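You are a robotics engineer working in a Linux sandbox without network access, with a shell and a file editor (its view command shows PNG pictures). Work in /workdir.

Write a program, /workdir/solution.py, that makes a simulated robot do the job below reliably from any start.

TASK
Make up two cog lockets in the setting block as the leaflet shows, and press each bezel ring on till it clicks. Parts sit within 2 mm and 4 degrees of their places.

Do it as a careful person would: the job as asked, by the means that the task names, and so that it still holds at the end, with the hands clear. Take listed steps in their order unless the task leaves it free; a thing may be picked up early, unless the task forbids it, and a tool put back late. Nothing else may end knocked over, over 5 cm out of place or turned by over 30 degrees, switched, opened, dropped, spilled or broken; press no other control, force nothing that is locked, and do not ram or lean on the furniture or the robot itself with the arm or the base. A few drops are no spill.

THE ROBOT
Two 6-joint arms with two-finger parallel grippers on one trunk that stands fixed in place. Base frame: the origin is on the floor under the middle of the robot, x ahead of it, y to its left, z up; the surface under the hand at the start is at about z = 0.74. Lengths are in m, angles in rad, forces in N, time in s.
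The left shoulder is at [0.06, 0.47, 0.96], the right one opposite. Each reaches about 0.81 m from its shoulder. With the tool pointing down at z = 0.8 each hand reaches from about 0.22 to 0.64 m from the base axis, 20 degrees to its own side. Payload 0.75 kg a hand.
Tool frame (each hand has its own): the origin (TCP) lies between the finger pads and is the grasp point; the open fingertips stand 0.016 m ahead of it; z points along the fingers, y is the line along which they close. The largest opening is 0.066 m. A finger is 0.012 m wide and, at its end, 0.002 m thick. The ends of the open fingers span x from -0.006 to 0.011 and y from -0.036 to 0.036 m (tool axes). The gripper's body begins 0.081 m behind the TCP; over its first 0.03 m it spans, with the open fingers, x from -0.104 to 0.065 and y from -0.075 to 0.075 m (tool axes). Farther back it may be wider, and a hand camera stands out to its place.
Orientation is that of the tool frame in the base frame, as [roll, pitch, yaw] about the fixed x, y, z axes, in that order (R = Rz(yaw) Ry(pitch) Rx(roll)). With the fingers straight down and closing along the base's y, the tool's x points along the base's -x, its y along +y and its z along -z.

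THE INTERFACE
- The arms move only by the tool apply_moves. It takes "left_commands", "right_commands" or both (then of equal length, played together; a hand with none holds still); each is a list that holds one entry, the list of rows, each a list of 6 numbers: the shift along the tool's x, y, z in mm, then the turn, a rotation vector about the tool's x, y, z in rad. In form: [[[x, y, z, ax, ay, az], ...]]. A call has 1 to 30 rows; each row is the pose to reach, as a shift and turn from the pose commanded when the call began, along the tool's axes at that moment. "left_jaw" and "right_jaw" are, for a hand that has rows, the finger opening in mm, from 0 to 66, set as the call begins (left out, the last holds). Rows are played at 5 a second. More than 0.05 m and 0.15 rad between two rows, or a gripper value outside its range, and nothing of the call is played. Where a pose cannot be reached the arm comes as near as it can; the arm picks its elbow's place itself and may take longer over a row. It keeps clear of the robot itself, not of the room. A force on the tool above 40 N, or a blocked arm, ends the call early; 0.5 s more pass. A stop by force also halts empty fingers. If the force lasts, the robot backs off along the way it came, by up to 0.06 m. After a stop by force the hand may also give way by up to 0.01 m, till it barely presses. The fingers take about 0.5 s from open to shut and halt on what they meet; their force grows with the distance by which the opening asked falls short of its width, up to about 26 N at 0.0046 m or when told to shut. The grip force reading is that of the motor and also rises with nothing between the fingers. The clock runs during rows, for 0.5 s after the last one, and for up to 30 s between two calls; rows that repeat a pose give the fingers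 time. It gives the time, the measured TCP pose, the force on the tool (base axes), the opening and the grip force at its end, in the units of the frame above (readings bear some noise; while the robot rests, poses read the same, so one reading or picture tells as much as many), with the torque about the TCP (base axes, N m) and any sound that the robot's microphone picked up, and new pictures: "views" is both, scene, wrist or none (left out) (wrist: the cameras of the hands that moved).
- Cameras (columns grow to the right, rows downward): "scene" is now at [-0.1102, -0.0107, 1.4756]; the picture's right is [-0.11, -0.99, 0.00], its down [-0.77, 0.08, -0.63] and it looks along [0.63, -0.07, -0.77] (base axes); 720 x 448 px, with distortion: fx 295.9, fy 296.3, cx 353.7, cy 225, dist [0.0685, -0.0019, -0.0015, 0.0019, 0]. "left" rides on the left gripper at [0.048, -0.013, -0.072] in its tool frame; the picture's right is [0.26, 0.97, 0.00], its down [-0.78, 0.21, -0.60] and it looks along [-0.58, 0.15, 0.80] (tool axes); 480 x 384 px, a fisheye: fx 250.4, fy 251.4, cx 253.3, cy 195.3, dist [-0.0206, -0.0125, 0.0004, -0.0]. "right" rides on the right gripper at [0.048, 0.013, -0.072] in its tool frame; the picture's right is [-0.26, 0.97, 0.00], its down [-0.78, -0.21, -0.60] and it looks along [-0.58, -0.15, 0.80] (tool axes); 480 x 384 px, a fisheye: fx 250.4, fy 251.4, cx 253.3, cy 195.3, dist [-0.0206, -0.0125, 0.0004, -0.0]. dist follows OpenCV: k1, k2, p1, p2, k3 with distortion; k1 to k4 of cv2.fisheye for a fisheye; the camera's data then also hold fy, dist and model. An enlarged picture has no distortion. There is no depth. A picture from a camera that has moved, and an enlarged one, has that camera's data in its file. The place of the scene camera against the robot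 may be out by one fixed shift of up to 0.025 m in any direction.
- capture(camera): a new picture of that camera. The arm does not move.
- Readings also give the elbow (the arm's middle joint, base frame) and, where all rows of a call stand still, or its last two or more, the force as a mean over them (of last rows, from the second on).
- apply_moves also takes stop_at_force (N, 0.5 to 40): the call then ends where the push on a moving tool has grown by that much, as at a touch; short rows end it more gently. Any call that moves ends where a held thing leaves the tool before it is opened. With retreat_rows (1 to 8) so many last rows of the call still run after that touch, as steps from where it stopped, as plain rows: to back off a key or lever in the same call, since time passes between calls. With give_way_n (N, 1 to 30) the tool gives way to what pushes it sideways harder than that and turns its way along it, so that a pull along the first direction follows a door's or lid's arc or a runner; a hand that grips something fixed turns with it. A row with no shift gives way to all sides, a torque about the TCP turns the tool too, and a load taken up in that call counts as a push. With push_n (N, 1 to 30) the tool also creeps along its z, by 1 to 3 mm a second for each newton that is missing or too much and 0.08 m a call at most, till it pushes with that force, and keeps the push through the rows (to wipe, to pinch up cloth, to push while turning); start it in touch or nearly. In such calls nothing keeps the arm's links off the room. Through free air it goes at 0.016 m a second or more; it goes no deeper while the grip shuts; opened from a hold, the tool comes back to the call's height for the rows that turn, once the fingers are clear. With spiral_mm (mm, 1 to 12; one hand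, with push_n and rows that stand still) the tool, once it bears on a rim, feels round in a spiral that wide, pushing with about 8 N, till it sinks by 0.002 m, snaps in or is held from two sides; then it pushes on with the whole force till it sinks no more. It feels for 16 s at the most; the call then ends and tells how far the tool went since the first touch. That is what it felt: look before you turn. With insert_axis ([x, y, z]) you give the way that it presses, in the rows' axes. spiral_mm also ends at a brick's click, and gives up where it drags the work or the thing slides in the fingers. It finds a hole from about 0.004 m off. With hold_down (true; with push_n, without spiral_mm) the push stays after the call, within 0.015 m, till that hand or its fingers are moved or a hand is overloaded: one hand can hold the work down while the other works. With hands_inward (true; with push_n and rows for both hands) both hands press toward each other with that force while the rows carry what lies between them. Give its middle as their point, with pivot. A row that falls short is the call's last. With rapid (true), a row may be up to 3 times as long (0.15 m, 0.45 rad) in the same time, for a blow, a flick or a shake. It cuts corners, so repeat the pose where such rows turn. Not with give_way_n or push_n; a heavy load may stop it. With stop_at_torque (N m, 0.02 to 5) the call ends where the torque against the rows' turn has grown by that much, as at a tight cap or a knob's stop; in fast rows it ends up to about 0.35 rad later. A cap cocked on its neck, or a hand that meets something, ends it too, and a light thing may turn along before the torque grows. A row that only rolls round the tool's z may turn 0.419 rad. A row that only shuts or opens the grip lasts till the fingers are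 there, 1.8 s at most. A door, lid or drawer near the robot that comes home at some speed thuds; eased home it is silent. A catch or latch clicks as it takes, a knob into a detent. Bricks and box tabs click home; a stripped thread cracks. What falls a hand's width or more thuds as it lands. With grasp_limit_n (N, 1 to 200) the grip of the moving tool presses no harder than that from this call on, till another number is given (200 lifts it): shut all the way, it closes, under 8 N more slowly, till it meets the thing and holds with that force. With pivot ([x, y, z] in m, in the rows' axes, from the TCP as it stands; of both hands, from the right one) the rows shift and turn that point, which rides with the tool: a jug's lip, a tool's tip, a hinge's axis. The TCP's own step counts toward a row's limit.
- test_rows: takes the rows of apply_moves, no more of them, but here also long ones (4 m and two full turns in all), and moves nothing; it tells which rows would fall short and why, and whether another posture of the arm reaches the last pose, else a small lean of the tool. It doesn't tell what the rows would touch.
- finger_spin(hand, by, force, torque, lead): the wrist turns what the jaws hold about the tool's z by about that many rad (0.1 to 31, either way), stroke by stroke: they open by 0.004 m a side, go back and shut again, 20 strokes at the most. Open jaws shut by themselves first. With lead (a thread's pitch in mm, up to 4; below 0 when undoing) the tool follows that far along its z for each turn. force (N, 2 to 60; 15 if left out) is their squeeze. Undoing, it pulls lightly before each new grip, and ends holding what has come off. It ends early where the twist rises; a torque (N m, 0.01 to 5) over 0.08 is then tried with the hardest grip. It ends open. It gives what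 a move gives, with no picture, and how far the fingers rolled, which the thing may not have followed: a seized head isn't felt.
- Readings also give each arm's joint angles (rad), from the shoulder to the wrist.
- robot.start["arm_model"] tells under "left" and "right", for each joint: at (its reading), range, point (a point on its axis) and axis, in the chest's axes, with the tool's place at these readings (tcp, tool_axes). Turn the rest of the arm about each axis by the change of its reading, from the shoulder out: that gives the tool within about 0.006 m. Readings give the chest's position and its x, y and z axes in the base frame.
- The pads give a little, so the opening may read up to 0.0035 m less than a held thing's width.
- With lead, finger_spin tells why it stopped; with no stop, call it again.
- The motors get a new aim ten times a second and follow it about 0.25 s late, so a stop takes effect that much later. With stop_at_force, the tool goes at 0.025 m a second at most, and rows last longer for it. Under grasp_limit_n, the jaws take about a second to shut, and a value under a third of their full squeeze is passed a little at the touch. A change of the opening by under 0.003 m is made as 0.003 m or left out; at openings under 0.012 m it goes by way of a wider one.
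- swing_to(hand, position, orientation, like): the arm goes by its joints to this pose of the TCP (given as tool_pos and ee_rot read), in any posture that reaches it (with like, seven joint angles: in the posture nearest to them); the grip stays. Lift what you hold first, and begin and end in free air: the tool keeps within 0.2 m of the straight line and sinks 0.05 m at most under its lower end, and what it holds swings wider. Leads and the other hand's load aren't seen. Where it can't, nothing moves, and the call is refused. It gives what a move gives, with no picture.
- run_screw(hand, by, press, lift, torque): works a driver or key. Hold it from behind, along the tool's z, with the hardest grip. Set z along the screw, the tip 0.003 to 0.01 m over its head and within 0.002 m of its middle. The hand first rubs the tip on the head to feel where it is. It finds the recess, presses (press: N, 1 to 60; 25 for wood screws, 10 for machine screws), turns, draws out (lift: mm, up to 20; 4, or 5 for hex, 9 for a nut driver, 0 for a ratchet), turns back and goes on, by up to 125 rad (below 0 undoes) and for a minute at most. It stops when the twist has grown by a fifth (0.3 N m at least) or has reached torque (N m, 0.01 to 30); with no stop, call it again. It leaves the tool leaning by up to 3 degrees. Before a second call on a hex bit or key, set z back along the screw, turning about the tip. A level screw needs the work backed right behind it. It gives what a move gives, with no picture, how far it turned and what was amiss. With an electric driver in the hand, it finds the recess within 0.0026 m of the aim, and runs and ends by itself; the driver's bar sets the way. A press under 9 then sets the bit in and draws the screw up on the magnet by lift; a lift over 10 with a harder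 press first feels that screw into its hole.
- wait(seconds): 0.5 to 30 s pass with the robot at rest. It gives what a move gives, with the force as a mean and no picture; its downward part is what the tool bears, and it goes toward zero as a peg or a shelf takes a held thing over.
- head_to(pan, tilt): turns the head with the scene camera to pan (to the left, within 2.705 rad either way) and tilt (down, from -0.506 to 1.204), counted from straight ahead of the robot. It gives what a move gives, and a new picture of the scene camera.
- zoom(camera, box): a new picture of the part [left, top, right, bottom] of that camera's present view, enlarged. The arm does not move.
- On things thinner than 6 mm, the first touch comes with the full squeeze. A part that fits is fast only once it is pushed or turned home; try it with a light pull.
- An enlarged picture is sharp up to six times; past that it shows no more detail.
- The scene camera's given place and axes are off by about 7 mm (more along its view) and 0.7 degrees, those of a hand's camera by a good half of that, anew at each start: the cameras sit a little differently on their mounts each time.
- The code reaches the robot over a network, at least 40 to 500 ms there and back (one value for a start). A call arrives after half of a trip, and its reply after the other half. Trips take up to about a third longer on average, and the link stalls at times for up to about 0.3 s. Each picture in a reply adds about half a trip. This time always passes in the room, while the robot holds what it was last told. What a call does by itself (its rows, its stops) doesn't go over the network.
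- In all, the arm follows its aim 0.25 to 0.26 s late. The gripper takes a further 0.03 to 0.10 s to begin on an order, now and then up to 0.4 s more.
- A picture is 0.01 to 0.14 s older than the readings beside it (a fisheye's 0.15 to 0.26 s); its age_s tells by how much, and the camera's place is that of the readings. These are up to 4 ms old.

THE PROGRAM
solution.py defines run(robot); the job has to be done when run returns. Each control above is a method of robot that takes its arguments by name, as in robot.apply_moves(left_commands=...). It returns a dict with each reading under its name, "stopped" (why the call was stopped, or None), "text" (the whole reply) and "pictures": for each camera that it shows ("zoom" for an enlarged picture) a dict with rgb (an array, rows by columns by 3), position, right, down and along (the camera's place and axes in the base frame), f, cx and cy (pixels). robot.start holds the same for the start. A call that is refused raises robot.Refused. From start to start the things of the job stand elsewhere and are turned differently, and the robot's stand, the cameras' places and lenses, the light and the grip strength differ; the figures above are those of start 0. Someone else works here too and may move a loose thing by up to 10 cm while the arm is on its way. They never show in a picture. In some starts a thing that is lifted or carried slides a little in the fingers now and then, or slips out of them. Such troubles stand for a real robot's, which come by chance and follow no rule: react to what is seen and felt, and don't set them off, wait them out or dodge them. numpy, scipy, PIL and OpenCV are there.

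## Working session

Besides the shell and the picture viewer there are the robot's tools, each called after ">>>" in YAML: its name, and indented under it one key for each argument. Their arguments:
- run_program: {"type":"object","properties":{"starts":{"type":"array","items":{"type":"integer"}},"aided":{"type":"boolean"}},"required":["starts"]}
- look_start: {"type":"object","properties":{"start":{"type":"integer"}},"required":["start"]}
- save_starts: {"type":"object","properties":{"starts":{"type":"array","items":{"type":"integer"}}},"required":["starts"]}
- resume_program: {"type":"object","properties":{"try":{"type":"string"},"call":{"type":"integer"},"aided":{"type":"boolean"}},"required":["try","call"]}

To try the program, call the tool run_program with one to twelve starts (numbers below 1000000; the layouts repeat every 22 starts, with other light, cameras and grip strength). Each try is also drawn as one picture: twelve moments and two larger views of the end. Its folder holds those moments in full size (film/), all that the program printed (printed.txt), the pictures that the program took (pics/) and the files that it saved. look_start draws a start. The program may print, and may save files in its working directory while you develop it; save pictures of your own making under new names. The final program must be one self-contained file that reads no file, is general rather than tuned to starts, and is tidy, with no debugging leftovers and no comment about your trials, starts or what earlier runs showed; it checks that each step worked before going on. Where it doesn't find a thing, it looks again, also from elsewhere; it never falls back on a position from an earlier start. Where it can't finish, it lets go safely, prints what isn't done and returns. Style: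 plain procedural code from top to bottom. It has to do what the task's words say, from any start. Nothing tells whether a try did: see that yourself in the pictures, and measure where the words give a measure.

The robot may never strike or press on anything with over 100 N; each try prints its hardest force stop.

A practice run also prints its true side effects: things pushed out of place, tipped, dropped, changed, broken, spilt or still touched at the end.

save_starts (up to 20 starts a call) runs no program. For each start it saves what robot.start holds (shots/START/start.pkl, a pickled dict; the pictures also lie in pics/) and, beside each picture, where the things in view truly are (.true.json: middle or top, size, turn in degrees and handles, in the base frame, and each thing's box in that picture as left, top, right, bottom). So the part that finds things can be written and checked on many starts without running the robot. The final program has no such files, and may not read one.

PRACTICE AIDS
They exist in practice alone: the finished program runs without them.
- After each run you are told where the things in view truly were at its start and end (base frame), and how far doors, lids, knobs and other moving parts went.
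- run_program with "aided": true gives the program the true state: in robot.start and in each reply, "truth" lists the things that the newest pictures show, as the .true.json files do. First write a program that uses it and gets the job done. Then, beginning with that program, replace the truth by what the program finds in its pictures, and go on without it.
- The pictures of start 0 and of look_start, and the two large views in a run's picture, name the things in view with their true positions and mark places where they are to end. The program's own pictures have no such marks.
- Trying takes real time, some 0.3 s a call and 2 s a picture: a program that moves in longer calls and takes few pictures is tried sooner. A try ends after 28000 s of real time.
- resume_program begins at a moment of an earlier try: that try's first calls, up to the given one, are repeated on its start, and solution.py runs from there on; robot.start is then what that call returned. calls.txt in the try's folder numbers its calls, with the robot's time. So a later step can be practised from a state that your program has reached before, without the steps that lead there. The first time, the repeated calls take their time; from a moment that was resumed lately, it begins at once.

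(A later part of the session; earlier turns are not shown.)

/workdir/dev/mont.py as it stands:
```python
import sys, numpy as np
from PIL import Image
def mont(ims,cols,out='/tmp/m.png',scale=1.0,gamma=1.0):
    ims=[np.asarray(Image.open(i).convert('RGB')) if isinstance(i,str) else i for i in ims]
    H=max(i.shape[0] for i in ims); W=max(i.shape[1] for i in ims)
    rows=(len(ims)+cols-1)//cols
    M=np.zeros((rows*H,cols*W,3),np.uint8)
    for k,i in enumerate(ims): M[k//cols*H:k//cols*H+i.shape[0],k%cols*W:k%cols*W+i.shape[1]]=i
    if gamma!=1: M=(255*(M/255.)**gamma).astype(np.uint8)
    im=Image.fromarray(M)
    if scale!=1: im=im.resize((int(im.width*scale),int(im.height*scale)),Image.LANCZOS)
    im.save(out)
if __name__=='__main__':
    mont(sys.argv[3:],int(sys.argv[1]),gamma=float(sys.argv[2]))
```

View /tmp/m.png

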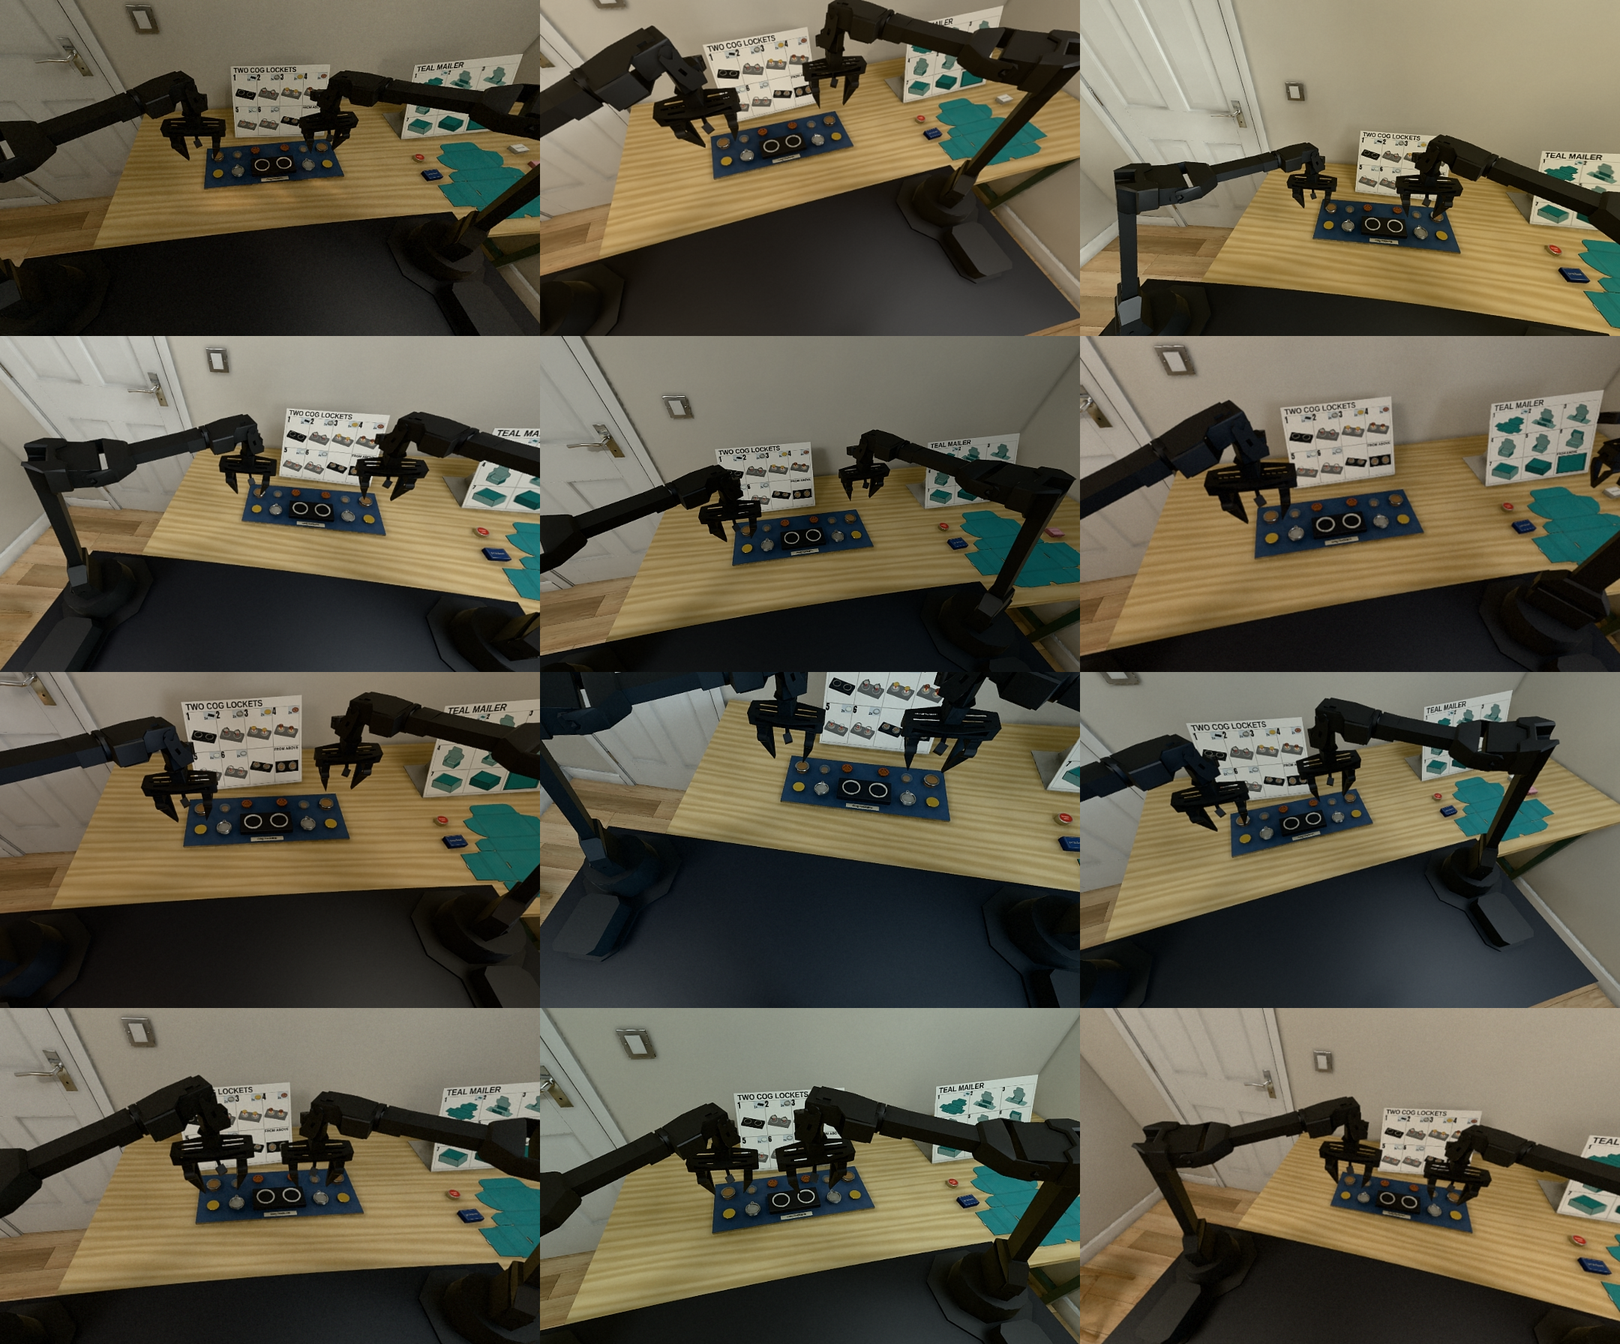

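```bash
mkdir -p /workdir/src; cd /workdir/src; cat > a_base.py <<'EOF'
"""Makes up two cog lockets in the setting block with two arms and their hand cameras.

The board frame has its origin on the table under the middle of the setting block, x away from
the robot, y to the left and z up. Lengths are in m and angles in rad.
"""
import cv2
import numpy as np
from scipy.ndimage import gaussian_filter1d
from scipy.spatial.transform import Rotation

MM = 0.001
UP = np.array([0.0, 0.0, 1.0])
TABLE_HEIGHT = 0.74

# The job board and the setting block.
BOARD = (-74.3 * MM, 144.4 * MM, 279.3 * MM)    # near edge, far edge, half length
BOARD_TOP = 9 * MM
BLOCK = (-42 * MM, 42 * MM, 90 * MM)
BLOCK_TOP = 30.7 * MM
POCKET_Y = 45 * MM
POCKET_INNER, POCKET_OUTER, POCKET_TOP = 26.15 * MM, 30.6 * MM, 34.3 * MM

# The parts: where the left one's underside lies on its stand, the radius and height of its edge,
# and the radius of the stand.
PARTS = {
    'case': dict(stand=(-15 * MM, 145 * MM, 19 * MM), radius=25.6 * MM, edge=7.4 * MM, post=15 * MM),
    'disc': dict(stand=(-15 * MM, 225 * MM, 21 * MM), radius=20 * MM, edge=1 * MM, post=11.8 * MM),
    'cog': dict(stand=(97 * MM, 65 * MM, 21 * MM), radius=19.5 * MM, edge=2 * MM, post=11.8 * MM),
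    'lens': dict(stand=(80 * MM, 145 * MM, 21 * MM), radius=19.9 * MM, edge=3 * MM, post=11.8 * MM),
    'bezel': dict(stand=(80 * MM, 228 * MM, 21 * MM), radius=25.5 * MM, edge=4.4 * MM, post=23 * MM),
}
NECK_TOP = 11.5 * MM

# The lowest corner of a leaning finger, and the other end of its tip (tool frame, y left out).
CORNER = np.array([-0.8 * MM, 0.0, 16 * MM])
TIP_END = np.array([8.7 * MM, 0.0, 16 * MM])

# What rises outward across an edge, as weights of the picture's blueness and lightness.
TO_BLUE, FROM_BLUE, TO_LIGHT, TO_DARK = (1, 0), (-1, 0), (0, 1), (0, -1)


class Trouble(Exception):
    """A step that could not be done."""


# ---------------------------------------------------------------- poses

def turn(vector):
    return cv2.Rodrigues(np.asarray(vector, float))[0]


def turn_vector(rotation):
    return Rotation.from_matrix(rotation).as_rotvec()


def pose(rotation, position):
    result = np.eye(4)
    result[:3, :3], result[:3, 3] = rotation, position
    return result


def shift(vector):
    return pose(np.eye(3), vector)


def inverse(frame):
    return pose(frame[:3, :3].T, -frame[:3, :3].T @ frame[:3, 3])


def apply(frame, points):
    return np.asarray(points) @ frame[:3, :3].T + frame[:3, 3]


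def motion(twist, pivot):
    rotation = turn(twist[3:])
    return pose(rotation, pivot - rotation @ pivot + twist[:3])


EOF
cat > b_vision.py <<'EOF'
# ---------------------------------------------------------------- pictures

def camera_pose(picture):
    axes = np.column_stack([picture['right'], picture['down'], picture['along']])
    left, _, right = np.linalg.svd(axes)
    return pose(left @ right, picture['position'])


def project(picture, points):
    """Pixels of points given in the camera's frame."""
    x, y, z = np.atleast_2d(points).T
    if picture.get('model') == 'fisheye':
        radius = np.hypot(x, y) + 1e-12
        angle = np.arctan2(radius, z)
        scale = angle * np.polyval([*picture['dist'][::-1], 1], angle ** 2) / radius
        x, y = x * scale, y * scale
    else:
        x, y = x / np.maximum(z, 1e-3), y / np.maximum(z, 1e-3)
        if 'dist' in picture:
            k1, k2, p1, p2, k3 = picture['dist']
            r2 = x * x + y * y
            scale = np.polyval([k3, k2, k1, 1], r2)
            x, y = (x * scale + 2 * p1 * x * y + p2 * (r2 + 2 * x * x),
                    y * scale + 2 * p2 * x * y + p1 * (r2 + 2 * y * y))
    return np.column_stack([picture['f'] * x + picture['cx'],
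                            picture.get('fy', picture['f']) * y + picture['cy']])


def sample(image, pixels):
    pixels = pixels.astype(np.float32)
    return cv2.remap(image.astype(np.float32), pixels[..., 0], pixels[..., 1], cv2.INTER_LINEAR)


def blueness(rgb):
    return (rgb[..., 2] - rgb[..., 0]) / (rgb[..., 2] + rgb[..., 0] + 25)


def lightness(rgb):
    return 0.5 * np.log(rgb.mean(-1) + 25)


def top_view(picture, camera, centre, half, step):
    """The picture as seen from above on the level of centre; rows run along x, columns along y."""
    x, y = (np.arange(-round(h / step), round(h / step) + 1) * step for h in half)
    grid = np.stack(np.meshgrid(x, y, [0.0], indexing='ij'), -1)[:, :, 0] + centre
    pixels = project(picture, apply(inverse(camera), grid.reshape(-1, 3)))
    return sample(picture['rgb'], pixels.reshape(len(x), len(y), 2)), grid


# An outline is an array with a row for each edge point: its place, its direction (anticlockwise
# from above) and what rises outward across it.

def line(start, end, rise, count=40):
    start, end = np.array(start, float), np.array(end, float)
    along = (end - start) / np.linalg.norm(end - start)
    return np.column_stack([np.linspace(start, end, count + 2)[1:-1], np.tile([*along, *rise], (count, 1))])


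def circle(centre, radius, rise, count=90):
    angle = np.arange(count) * 2 * np.pi / count
    out = np.column_stack([np.cos(angle), np.sin(angle), 0 * angle])
    return np.column_stack([centre + radius * out, np.cross(UP, out), np.tile(rise, (count, 1))])


def rectangle(size, height, rise):
    near, far, half = size
    corners = np.array([(near, -half, height), (far, -half, height), (far, half, height), (near, half, height)])
    return np.vstack([line(a, b, rise, int(np.linalg.norm(b - a) / (2.5 * MM)))
                      for a, b in zip(corners, np.roll(corners, -1, 0))])


def facing(outline, eye):
    return ((eye - outline[:, :3]) * np.cross(outline[:, 3:6], UP)).sum(1) > 0


def silhouette(outline, depth, eye):
    """The outline of a top face, moved down to the foot of its wall where that wall is in sight."""
    outline = outline.copy()
    outline[facing(outline, eye), 2] -= depth
    return outline


def moved(frame, outline):
    return np.column_stack([apply(frame, outline[:, :3]), outline[:, 3:6] @ frame[:3, :3].T, outline[:, 6:]])


def find_edges(picture, pixels, normals, rises, reach):
    """How far along its normal each edge lies in the picture, and whether it is there at all."""
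    steps = np.arange(-reach - 3, reach + 3.1, 0.5)
    rgb = sample(picture['rgb'], pixels[:, None] + steps[:, None] * normals[:, None])
    blur = 2 * np.clip(reach / 7, 0.9, 3)
    profile = rises[:, :1] * blueness(rgb) + rises[:, 1:] * lightness(rgb)
    slope = gaussian_filter1d(profile, blur, axis=1, order=1) * blur
    score = slope
    if reach <= 4:
        score = np.linalg.norm(gaussian_filter1d(rgb, blur, axis=1, order=1), axis=2) * (slope > 0)
    best = (score * (1 - 0.4 * (steps / reach) ** 2))[:, 6:-6].argmax(1) + 6
    rows = np.arange(len(best))
    before, peak, after = (score[rows, best + k] for k in (-1, 0, 1))
    fine = np.clip(0.5 * (before - after) / np.minimum(before - 2 * peak + after, -1e-9), -1, 1)
    return steps[best] + 0.5 * fine, (slope[rows, best] > 0.015) & (np.abs(steps[best]) < reach)


def fit_outline(picture, camera, outline, pivot, slack, reaches, hidden=None):
    """The motion that lays an outline on the picture's edges, and the share of it that then fits.

    slack tells how far it is likely to shift and to turn about the pivot, on each axis.
    """
    height, width = picture['rgb'].shape[:2]
    slack, twist, view = np.array(slack, float), np.zeros(6), inverse(camera)
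    share = 0.0
    for reach in reaches:
        now = moved(view @ motion(twist * slack, pivot), outline)
        pixels = project(picture, now[:, :3])
        along = project(picture, now[:, :3] + 1e-4 * now[:, 3:6]) - pixels
        normals = np.column_stack([-along[:, 1], along[:, 0]]) / (np.linalg.norm(along, axis=1)[:, None] + 1e-12)
        seen = (now[:, 2] > 0.02) & (pixels > 6).all(1) & (pixels < [width - 7, height - 7]).all(1)
        if hidden is not None:
            seen[seen] = ~hidden[pixels[seen, 1].astype(int), pixels[seen, 0].astype(int)]
        if seen.sum() < 20:
            return np.eye(4), 0.0
        points, pixels, normals = outline[seen, :3], pixels[seen], normals[seen]
        offsets, found = find_edges(picture, pixels, normals, outline[seen, 6:], reach)
        goals = (pixels * normals).sum(1) + offsets
        scale = max(0.4, reach / 5)

        def misses(trial):
            return (project(picture, apply(view @ motion(trial * slack, pivot), points)) * normals).sum(1) - goals

        slopes = np.column_stack([(misses(twist + 1e-3 * e) - misses(twist)) / 1e-3 for e in np.eye(6)])
        for _ in range(6):
            miss = misses(twist)
            weights = found / (1 + (miss / scale) ** 2) / (4 * scale) ** 2
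            twist -= np.linalg.solve(slopes.T @ (slopes * weights[:, None]) + np.eye(6),
                                     slopes.T @ (weights * miss) + twist)
        share = np.mean(found & (np.abs(misses(twist)) < 1.2))
    return motion(twist * slack, pivot), share


def finger_outline(opening):
    """The edges by which the fingertips stand out in the hand camera's picture (tool frame)."""
    edges = []
    for side in (1, -1):
        across = np.array([0, side * opening / 2, 0])
        corner, end = CORNER + across, TIP_END + across
        back = end + [0, side * 3.2 * MM, 0]
        for a, b in ((corner + 18 * MM * np.array([-0.36, side * 0.10, -1]), corner), (corner, end),
                     (back, back + 12 * MM * np.array([0.215, side * 0.40, -1]))):
            edges.append(line(*(a, b)[::-side], TO_LIGHT, 20))
    return np.vstack(edges)


def finger_mask(picture, mount, opening):
    """The pixels of a hand camera's picture that the fingers or the lens's rim may cover."""
    mask = np.zeros(picture['rgb'].shape[:2], np.uint8)
    hull = MM * np.array([(11, -1, 17), (-2, -1, 17), (11, 5, 17), (-2, 5, 17),
                          (-30, 3, -55), (22, 0, -55), (28, 36, -55), (-30, 45, -55)])
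    for side in (1, -1):
        points = (hull + [0, opening / 2, 0]) * [1, side, 1]
        pixels = np.clip(project(picture, apply(inverse(mount), points)), -5000, 5000)
        cv2.fillConvexPoly(mask, cv2.convexHull(pixels.astype(np.int32)), 1)
    if picture.get('model') == 'fisheye':
        rows, columns = np.indices(mask.shape)
        mask[np.hypot(columns - picture['cx'], rows - picture['cy']) > 0.98 * picture['f']] = 1
    return cv2.dilate(mask, np.ones((7, 7), np.uint8)) > 0


def stand_place(kind, side):
    return np.array(PARTS[kind]['stand']) * [1, side, 1]


def pocket_place(side):
    return np.array([0, side * POCKET_Y, BLOCK_TOP])


def pocket_outline(side, eye):
    ring = circle(np.array([0, side * POCKET_Y, POCKET_TOP]), POCKET_OUTER, TO_DARK, 120)
    return silhouette(ring, POCKET_TOP - BLOCK_TOP, eye)


def board_outline(taken, eye):
    """All that stands out on the board, where taken names the parts that have left their stands."""
    edges = [rectangle(BOARD, BOARD_TOP, FROM_BLUE),
             silhouette(rectangle(BLOCK, BLOCK_TOP, TO_BLUE), BLOCK_TOP - BOARD_TOP, eye)]
    for side in (1, -1):
        edges.append(pocket_outline(side, eye))
        for kind, part in PARTS.items():
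            place = stand_place(kind, side)
            if (kind, side) in taken or kind == 'lens':
                top = circle(place, part['post'], TO_BLUE, 40)
                edges.append(top[~facing(top, eye)])
            elif kind != 'cog':
                top = circle(place + part['edge'] * UP, part['radius'], TO_BLUE, 60)
                edges.append(top[~facing(top, eye)])
    return np.vstack(edges)


def find_board(picture, camera):
    """The board frame in the frame in which the camera's pose is given, or None."""
    step = 4 * MM
    rgb, grid = top_view(picture, camera, np.array([0.5, 0, TABLE_HEIGHT + BOARD_TOP]), (0.5, 0.9), step)
    navy = (blueness(rgb) > 0.1) & (rgb[..., 2] > 1.15 * rgb[..., 1])
    wood = blueness(rgb) < -0.15
    evidence = (navy * 1.0 - wood).astype(np.float32)
    x, y = np.meshgrid(*[np.arange(-85, 86) * step] * 2, indexing='ij')
    best, frame = 0.4, None
    for yaw in np.radians(np.arange(-40, 41, 2)):
        ahead, aside = x * np.cos(yaw) + y * np.sin(yaw), y * np.cos(yaw) - x * np.sin(yaw)
        beyond = np.maximum(np.maximum(BOARD[0] - ahead, ahead - BOARD[1]), np.abs(aside) - BOARD[2])
        pattern = np.select([beyond < 0, beyond < 25 * MM], [1, -1]).astype(np.float32)
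        score = cv2.filter2D(evidence, -1, pattern, borderType=cv2.BORDER_CONSTANT) / np.abs(pattern).sum()
        if score.max() > best:
            best = score.max()
            frame = pose(turn(yaw * UP), grid.reshape(-1, 3)[score.argmax()] - BOARD_TOP * UP)
    return frame


EOF
cat > /workdir/dev/t.py <<'EOF'
import sys,pickle,glob,time
sys.path.insert(0,'/workdir/dev')
from mont import mont
import numpy as np
np.set_printoptions(suppress=True,precision=2,linewidth=220)
for _f in sorted(glob.glob('/workdir/src/[a-y]_*.py')): exec(compile(open(_f).read(),_f,'exec'))
def draw(pic,T,outs,s=1,hidden=None,gamma=0.7):
    im=(255*(pic['rgb']/255.)**gamma).astype(np.uint8)
    if hidden is not None: im[hidden,1]=np.minimum(im[hidden,1].astype(int)+40,255)
    im=cv2.resize(im,None,fx=s,fy=s,interpolation=cv2.INTER_CUBIC)
    if isinstance(outs,np.ndarray): outs=[outs]
    for X,col in zip(outs,[(255,0,0),(0,255,0),(0,255,255),(255,0,255),(255,255,0)]*4):
        Xc=apply(inverse(T),X[:,:3]); uv=project(pic,Xc)
        for (u,v),z in zip(uv,Xc[:,2]):
            if z>0.01 and abs(u)<2000 and abs(v)<2000: cv2.circle(im,(int(((u+.5)*s-.5)*16),int(((v+.5)*s-.5)*16)),10,col,-1,cv2.LINE_AA,4)
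    return im
def rpose(r,h): return pose(Rotation.from_euler('xyz',r[h+'_ee_rot']).as_matrix(), r[h+'_tool_pos'])
EOF
cd /workdir/dev; cat > t1.py <<'EOF'
from t import *
for i in range(12):
    s=pickle.load(open(f'/workdir/shots/{i}/start.pkl','rb')); p=s['pictures']['scene']; t0=time.time()
    F=find_board(p,camera_pose(p)); print(i,None if F is None else (F[:3,3]*1000,np.degrees(turn_vector(F[:3,:3])[2])),round(time.time()-t0,2))
ims=[]
for st in (0,1,2,4):
    L=pickle.load(open(f'/workdir/runs/006_start{st}/log.pkl','rb'))
    for h in ('right','left'):
        Z=[r for t,r,c in L if t=='fz']; Z=Z[:3] if h=='right' else Z[3:]
        for r in Z[:2]:
            p=r['pictures']['zoom']; M=inverse(rpose(r,h))@camera_pose(p); O=finger_outline(r[h+'_grip_width'])
            D,q=fit_outline(p,M,O,CORNER,[.005,.005,.006,1e-5,1e-5,1e-5],(45,45,30,20,10,6,4,3))
            print(st,h,r[h+'_grip_width'],D[:3,3]*1000,round(q,2))
            ims.append(draw(p,M,[O,moved(D,O)]))
mont(ims,4,scale=.8)
EOF
python3 t1.py
```

```text
0 (array([ 484., -108.,  740.]), np.float64(0.0)) 0.22
1 (array([ 496., -112.,  740.]), np.float64(0.0)) 0.22
2 (array([492., -88., 740.]), np.float64(0.0)) 0.21
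3 (array([ 476., -108.,  740.]), np.float64(0.0)) 0.21
4 (array([484., -92., 740.]), np.float64(0.0)) 0.22
5 (array([ 480., -100.,  740.]), np.float64(0.0)) 0.24
6 (array([500., -56., 740.]), np.float64(0.0)) 0.23
7 (array([  72., -192.,  740.]), np.float64(0.0)) 0.24
8 (array([492., -28., 740.]), np.float64(0.0)) 0.23
9 (array([ 492., -108.,  740.]), np.float64(0.0)) 0.22
10 (array([ 492., -100.,  740.]), np.float64(0.0)) 0.23
11 (array([536., -52., 740.]), np.float64(0.0)) 0.23Traceback (most recent call last):
  File "/workdir/dev/t1.py", line 11, in <module>
    p=r['pictures']['zoom']; M=inverse(rpose(r,h))@camera_pose(p); O=finger_outline(r[h+'_grip_width'])
                                       ~~~~~^^^^^
  File "/workdir/dev/t.py", line 17, in rpose
    def rpose(r,h): return pose(Rotation.from_euler('xyz',r[h+'_ee_rot']).as_matrix(), r[h+'_tool_pos'])
                                                          ~^^^^^^^^^^^^^
KeyError: 'right_ee_rot'
```

View /tmp/m.png

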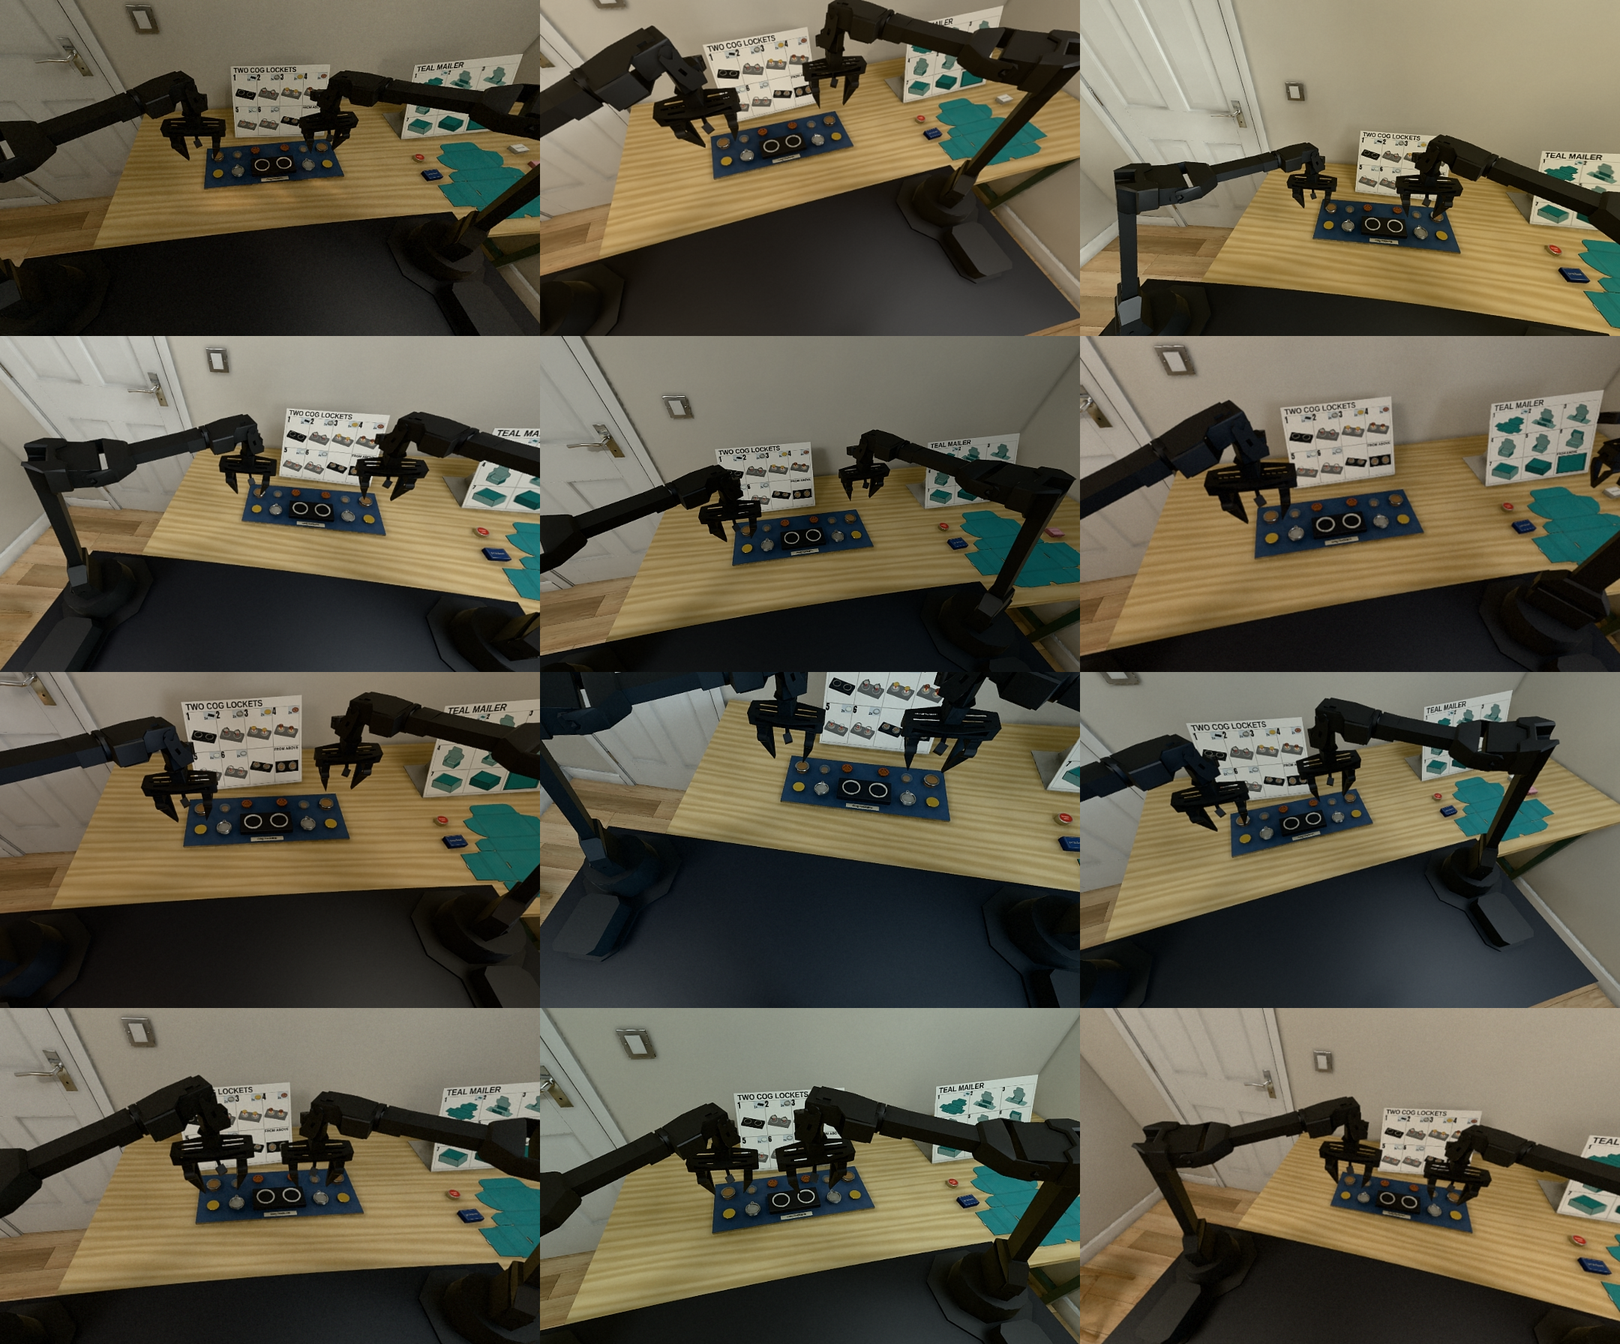

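```bash
cd /workdir/src; python3 - <<'EOF'
s=open('b_vision.py').read()
a=s.index("    evidence = (navy"); b=s.index("    return frame\n")
s=s[:a]+'''    x, y = np.meshgrid(*[np.arange(-85, 86) * step] * 2, indexing='ij')
    best, frame = 0.5, None
    for yaw in np.radians(np.arange(-40, 41, 2)):
        ahead, aside = x * np.cos(yaw) + y * np.sin(yaw), y * np.cos(yaw) - x * np.sin(yaw)
        beyond = np.maximum(np.maximum(BOARD[0] - ahead, ahead - BOARD[1]), np.abs(aside) - BOARD[2])
        inside, around = beyond < 0, (beyond > 0) & (beyond < 25 * MM)
        score = np.minimum(cv2.filter2D(navy * 1.0 - wood, -1, inside / inside.sum()) + 0.2,
                           cv2.filter2D(wood * 1.0, -1, around / around.sum()))
        if score.max() > best:
            best = score.max()
            frame = pose(turn(yaw * UP), grid.reshape(-1, 3)[score.argmax()] - BOARD_TOP * UP)
'''+s[b:]
open('b_vision.py','w').write(s)
EOF
cd /workdir/dev; cat > t1.py <<'EOF'
from t import *
import json
ims=[]
for i in range(12):
    s=pickle.load(open(f'/workdir/shots/{i}/start.pkl','rb')); p=s['pictures']['scene']; t0=time.time()
    tr=[t['centre'] for t in json.load(open(f'/workdir/shots/{i}/pics/000_scene.true.json'))['things'] if t['name']=='setting block']
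    F=find_board(p,camera_pose(p)); print(i,None if F is None else (F[:3,3]*1000,np.degrees(turn_vector(F[:3,:3])[2])),tr,round(time.time()-t0,2))
for st in (0,1,2,4):
    L=pickle.load(open(f'/workdir/runs/006_start{st}/log.pkl','rb'))
    for h in ('right','left'):
        Z=[(L[i-1][1],r) for i,(t,r,c) in enumerate(L) if t=='fz']; Z=Z[:3] if h=='right' else Z[3:]
        for r,z in Z[:2]:
            p=z['pictures']['zoom']; M=inverse(rpose(r,h))@camera_pose(p); O=finger_outline(r[h+'_grip_width'])
            D,q=fit_outline(p,M,O,CORNER,[.005,.005,.006,1e-5,1e-5,1e-5],(45,45,30,20,10,6,4,3))
            print(st,h,r[h+'_grip_width'],D[:3,3]*1000,round(q,2),M[:3,3]*1000)
            ims.append(draw(p,M,[O,moved(D,O)]))
print(z.keys(),z['text'])
L=pickle.load(open(f'/workdir/runs/005_start3/log.pkl','rb'))
print([ (r.keys(),r['text']) for t,r,c in L if t=='case'][0])
mont(ims,4,scale=.8)
EOF
python3 t1.py
```

```text
0 (array([ 484., -108.,  740.]), np.float64(0.0)) [[0.482, -0.1, 0.762]] 0.47
1 (array([ 496., -112.,  740.]), np.float64(0.0)) [[0.482, -0.1, 0.762]] 0.46
2 None [[0.482, -0.1, 0.762]] 0.44
3 (array([ 476., -108.,  740.]), np.float64(0.0)) [[0.482, -0.1, 0.762]] 0.44
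4 (array([484., -92., 740.]), np.float64(0.0)) [[0.482, -0.1, 0.762]] 0.44
5 (array([ 480., -100.,  740.]), np.float64(0.0)) [] 0.44
6 (array([500., -48., 740.]), np.float64(0.0)) [[0.482, -0.05, 0.762]] 0.46
7 (array([484., -96., 740.]), np.float64(0.0)) [[0.482, -0.1, 0.762]] 0.45
8 (array([492., -28., 740.]), np.float64(0.0)) [[0.482, -0.05, 0.762]] 0.46
9 (array([ 492., -108.,  740.]), np.float64(0.0)) [[0.482, -0.1, 0.762]] 0.45
10 (array([ 492., -100.,  740.]), np.float64(0.0)) [[0.482, -0.1, 0.762]] 0.49
11 (array([536., -52., 740.]), np.float64(0.0)) [[0.482, -0.05, 0.762]] 0.5
0 right 0.0661 [5.1  0.61 0.02] 1.0 [ 49.07  13.12 -72.79]
0 right 0.0451 [4.77 0.73 0.22] 1.0 [ 48.82  13.18 -72.76]
0 left 0.0661 [-0.64  2.43 -3.26] 1.0 [ 47.4  -13.29 -72.25]
0 left 0.0451 [-0.55  2.49 -3.32] 1.0 [ 47.6  -13.13 -72.45]
1 right 0.066 [-0.73  1.16  3.12] 0.67 [ 47.97  11.96 -72.79]
1 right 0.045 [-0.93  1.22  2.96] 0.78 [ 47.92  11.87 -72.83]
1 left 0.066 [ 1.46  1.3  -4.42] 1.0 [ 48.74 -12.04 -72.23]
1 left 0.045 [ 1.32  1.1  -4.17] 1.0 [ 48.77 -12.48 -71.92]
2 right 0.066 [-3.53  0.1   8.23] 1.0 [ 47.79  12.06 -72.6 ]
2 right 0.045 [-3.19  0.08  8.14] 1.0 [ 48.02  12.08 -72.83]
2 left 0.066 [ 1.31 -0.05 -5.39] 1.0 [ 48.47 -12.43 -72.2 ]
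2 left 0.045 [ 1.68 -0.02 -4.92] 1.0 [ 48.99 -12.26 -71.85]
4 right 0.066 [-6.1  -3.89  8.5 ] 1.0 [ 48.33  13.05 -71.76]
4 right 0.0451 [-6.63 -3.68  8.36] 1.0 [ 48.1   13.16 -72.23]
4 left 0.066 [-4.02 -2.86  2.67] 1.0 [ 47.89 -13.6  -72.27]
4 left 0.0451 [-4.03 -2.81  2.33] 1.0 [ 48.18 -13.56 -72.79]
dict_keys(['stopped', 'text', '1.67 times; it has an f, cx and cy of its own', 'pictures']) 1.67 times; it has an f, cx and cy of its own
(dict_keys(['stopped', 'text', 'taken', 'pictures']), 'taken')
```

View /tmp/m.png

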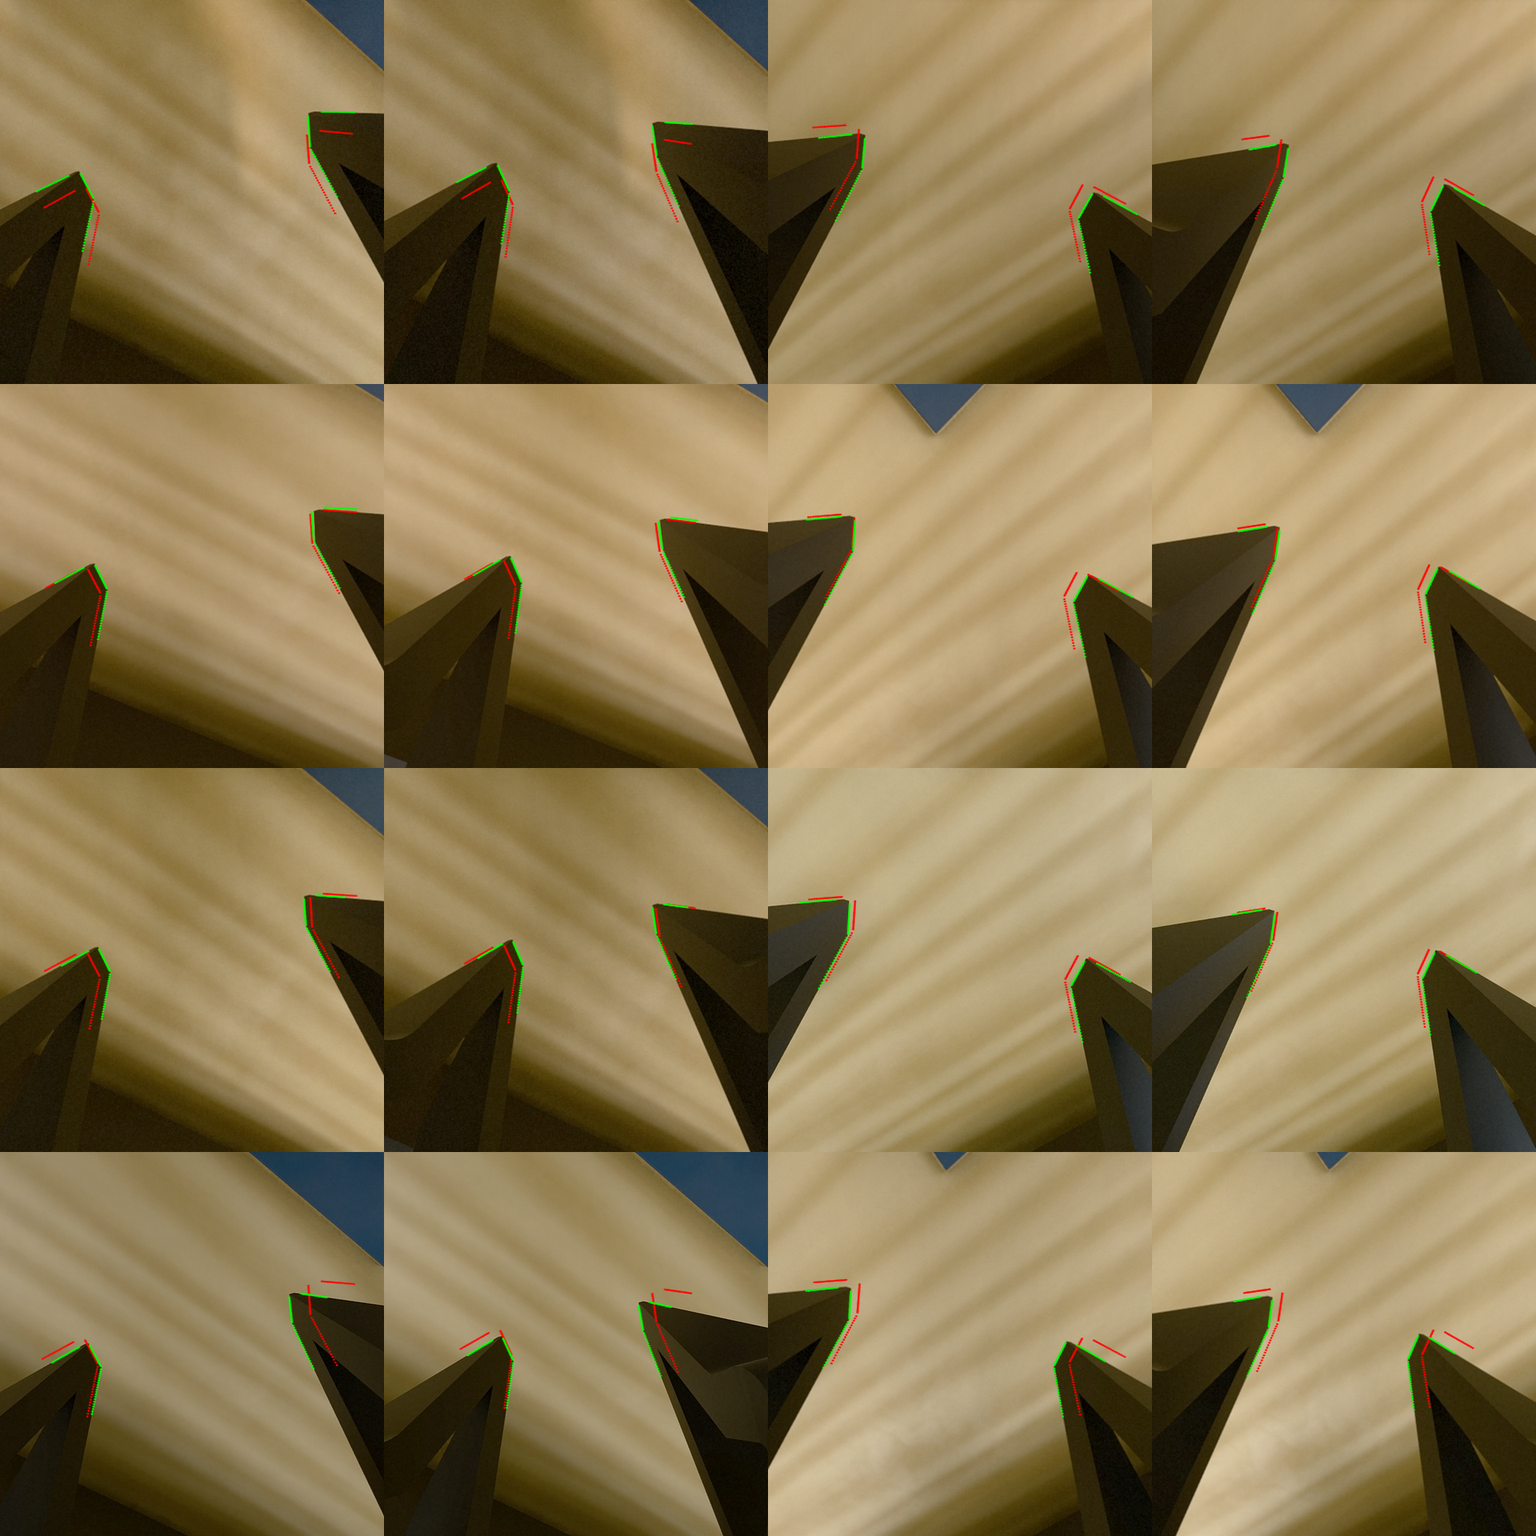

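```bash
cd /workdir/dev; cat > t1.py <<'EOF'
from t import *
ims=[]
for i in (2,11,7,8):
    s=pickle.load(open(f'/workdir/shots/{i}/start.pkl','rb')); p=s['pictures']['scene']
    rgb,grid=top_view(p,camera_pose(p),np.array([.5,0,.749]),(.3,.5),.002)
    navy=(blueness(rgb)>0.1)&(rgb[...,2]>1.15*rgb[...,1]); wood=blueness(rgb)<-.15
    ims+=[rgb.astype(np.uint8),np.dstack([wood*200,wood*0,navy*255]).astype(np.uint8)]
mont(ims,2)
for st in (0,1,2,4):
    L=pickle.load(open(f'/workdir/runs/006_start{st}/log.pkl','rb'))
    for h in ('right','left'):
        Z=[(L[i-1][1],r) for i,(t,r,c) in enumerate(L) if t=='fz']; Z=Z[:3] if h=='right' else Z[3:]
        for r,z in Z[:3]:
            p=z['pictures']['zoom']; M=inverse(rpose(r,h))@camera_pose(p); O=finger_outline(r[h+'_grip_width'])
            M[:3,3]=(inverse(rpose(L[0][1],h))@camera_pose(L[0][1]['pictures'][h]))[:3,3]
            D,q=fit_outline(p,M,O,CORNER,[.005,.005,.006,.01,.01,.01],(45,45,30,20,10,6,4,3))
            print(st,h,r[h+'_grip_width'],(apply(D,CORNER)-CORNER)*1000,np.degrees(turn_vector(D[:3,:3])),round(q,2))
F=shift([.482,-.1,.74])
for run in ('003_start0','005_start3'):
    L=pickle.load(open(f'/workdir/runs/{run}/log.pkl','rb')); M=inverse(rpose(L[0][1],'right'))@camera_pose(L[0][1]['pictures']['right'])
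    for i,(t,r,c) in enumerate(L):
        p=r.get('pictures',{}).get('right')
        if p is None: continue
        C=inverse(F)@camera_pose(p); O=board_outline(set(),C[:3,3]); t0=time.time(); H=finger_mask(p,M,.066)
        D,q=fit_outline(p,C,O,apply(C,[0,0,.11]),[.01]*3+[.05]*3,(30,30,20,12,6,4,3),H)
        print(run,i,t,C[:3,3]*1000,((inverse(D)@C)[:3,3]-C[:3,3])*1000,np.degrees(turn_vector(D[:3,:3])),round(q,2),round(time.time()-t0,2))
        ims.append(draw(p,C,moved(D,O),hidden=H))
mont(ims[:8]+ims[-8:],4)
EOF
python3 t1.py
```

```text
0 right 0.0661 [ 3.57  0.79 -0.21] [-0.02  0.15  0.14] 1.0
0 right 0.0451 [ 3.47  0.84 -0.04] [0.01 0.12 0.11] 1.0
0 right 0.0249 [ 3.52  0.87 -0.31] [-0.02  0.09  0.19] 1.0
0 left 0.0661 [ 0.32  3.85 -3.31] [-0.21 -0.02  0.1 ] 1.0
0 left 0.0451 [ 0.21  3.77 -3.14] [-0.23 -0.04  0.13] 1.0
0 left 0.0249 [ 0.25  3.65 -3.51] [-0.14 -0.03 -0.02] 1.0
1 right 0.066 [-0.08  1.96  2.21] [-0.3   0.01  0.54] 1.0
1 right 0.045 [-0.2   2.01  2.27] [-0.34 -0.02  0.55] 1.0
1 right 0.025 [-0.45  1.97  2.49] [-0.35 -0.04  0.51] 1.0
1 left 0.066 [ 1.22 -0.25 -4.36] [-0.06 -0.03  0.06] 1.0
1 left 0.045 [ 1.05 -0.02 -4.41] [-0.06 -0.07 -0.03] 1.0
1 left 0.025 [ 0.83 -0.14 -4.16] [-0.03 -0.06 -0.07] 1.0
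2 right 0.066 [-2.55  0.51  8.21] [-0.08  0.03  0.14] 1.0
2 right 0.045 [-2.45  0.46  8.33] [-0.1   0.01  0.18] 1.0
2 right 0.025 [-2.75  0.41  8.41] [-0.12 -0.01  0.21] 1.0
2 left 0.066 [ 1.27 -0.81 -5.52] [ 0.05  0.05 -0.24] 1.0
2 left 0.045 [ 1.08 -0.94 -5.45] [ 0.05  0.01 -0.24] 1.0
2 left 0.025 [ 0.92 -0.94 -5.1 ] [ 0.1  -0.01 -0.29] 1.0
4 right 0.066 [-6.79 -4.29  7.84] [-0.01 -0.01  0.02] 1.0
4 right 0.0451 [-7.09 -4.18  8.15] [-0.07 -0.03  0.1 ] 1.0
4 right 0.025 [-7.19 -4.34  8.07] [-0.1  -0.03  0.16] 1.0
4 left 0.066 [-3.96 -1.54  2.66] [-0.03 -0.09  0.16] 1.0
4 left 0.0451 [-4.26 -1.54  2.85] [-0.01 -0.1   0.07] 1.0
4 left 0.025 [-4.18 -1.47  2.82] [ 0.   -0.09 -0.01] 1.0
003_start0 0 start [-178.8 -113.6  323.5] [ 1.61 -0.71 -1.  ] [-1.04  0.99 -3.11] 0.9 0.04
003_start0 1  [-70.2 -65.6 302.2] [-7.55 -2.   -0.8 ] [ 0.55  1.2  -4.33] 0.98 0.03
003_start0 2  [ -6.4 -86.  292.2] [-8.84  0.62 -0.46] [ 0.68  0.81 -4.5 ] 0.98 0.04
003_start0 3  [ 23.  -85.2 222.5] [-8.54  0.12  4.18] [ 0.29  0.64 -3.04] 0.92 0.04
003_start0 4  [  16.4 -130.7  147.7] [-5.48  0.47 -0.74] [ 0.5   0.73 -2.8 ] 0.75 0.03
003_start0 6  [  17.9 -215.4  137.2] [-4.9  -0.28 -1.61] [ 0.33  0.51 -2.55] 0.87 0.02
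003_start0 8  [ 109.  -220.4  143. ] [-6.34  0.09 -1.53] [ 0.56  0.63 -2.75] 0.78 0.03
003_start0 10  [ 110.5 -135.3  141.9] [-4.83 -0.12 -2.83] [ 0.38  0.02 -2.7 ] 0.76 0.03
003_start0 12  [126.2 -54.1 140.8] [-5.18 -1.57 -3.48] [ 0.13 -0.19 -2.64] 0.74 0.03
003_start0 14  [ 29.7 -29.2 152.5] [-6.3  -0.52 -1.31] [ 0.01  0.55 -2.66] 0.76 0.03
003_start0 17  [ 29.  -28.8 152.7] [-6.29 -0.46 -1.18] [ 0.12  0.57 -2.76] 0.73 0.03
003_start0 18  [ 28.6 -29.1 152.7] [-6.26 -0.53 -1.19] [ 0.03  0.56 -2.72] 0.71 0.03
003_start0 19  [ 29.1 -28.9 153.2] [-6.08 -0.93 -1.12] [ 0.01  0.55 -2.67] 0.59 0.04
003_start0 20  [ 28.9 -28.8 153.5] [-5.89 -0.56 -0.83] [ 0.25  0.45 -2.58] 0.48 0.03
003_start0 21  [ 28.8 -28.8 153.7] [-6.1  -0.7  -1.21] [ 0.08  0.55 -2.72] 0.76 0.04
005_start3 0 start [-185.5 -123.2  351.7] [ 9.64 -3.64 -3.07] [ 3.27 -1.1   1.92] 0.87 0.04
005_start3 4 case [-120.5 -185.3  100. ] [ 7.17  1.47 -2.76] [ 0.68 -2.61  0.08] 0.71 0.03
005_start3 8 disc [-124.6 -249.3  101.3] [ 7.93  0.96 -2.06] [ 0.44 -2.79  0.27] 0.8 0.03
005_start3 12 bezel [ -32.2 -242.8  100.7] [ 6.99  0.04 -2.87] [ 0.01 -2.56  0.12] 0.92 0.02
005_start3 16 lens [ -28.5 -178.9   99.9] [ 7.08  0.86 -3.83] [ 0.87 -2.21  1.28] 0.72 0.02
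005_start3 20 cog [  -5.3 -113.1  111.1] [ 8.24 -0.16 -2.43] [ 1.44 -2.55  1.02] 0.82 0.02
005_start3 24 pocket [ -95.3 -102.8  111. ] [ 5.77 -0.98 -3.46] [ 1.41 -1.99  0.7 ] 0.57 0.04
005_start3 32 case [   1.2 -144.8  148.4] [-0.35  5.86 -8.07] [ 0.15 -3.28 -0.57] 0.68 0.03
005_start3 36 disc [   0.5 -228.3  142.2] [ 0.54  8.82 -7.94] [-1.27 -2.97 -0.77] 0.72 0.03
005_start3 40 bezel [  94.2 -232.1  144.2] [ 0.28  8.32 -8.41] [ 0.25 -3.14 -0.08] 0.74 0.03
005_start3 44 lens [  96.3 -151.4  145.9] [ 0.79  5.28 -9.43] [ 0.74 -3.4   0.08] 0.73 0.03
005_start3 48 cog [114.2 -71.9 139.9] [  0.65   2.32 -10.35] [ 1.35 -3.46  0.45] 0.63 0.03
005_start3 52 pocket [ 17.1 -46.8 153.7] [-0.09  2.36 -9.33] [ 1.26 -3.25  0.01] 0.74 0.04
```

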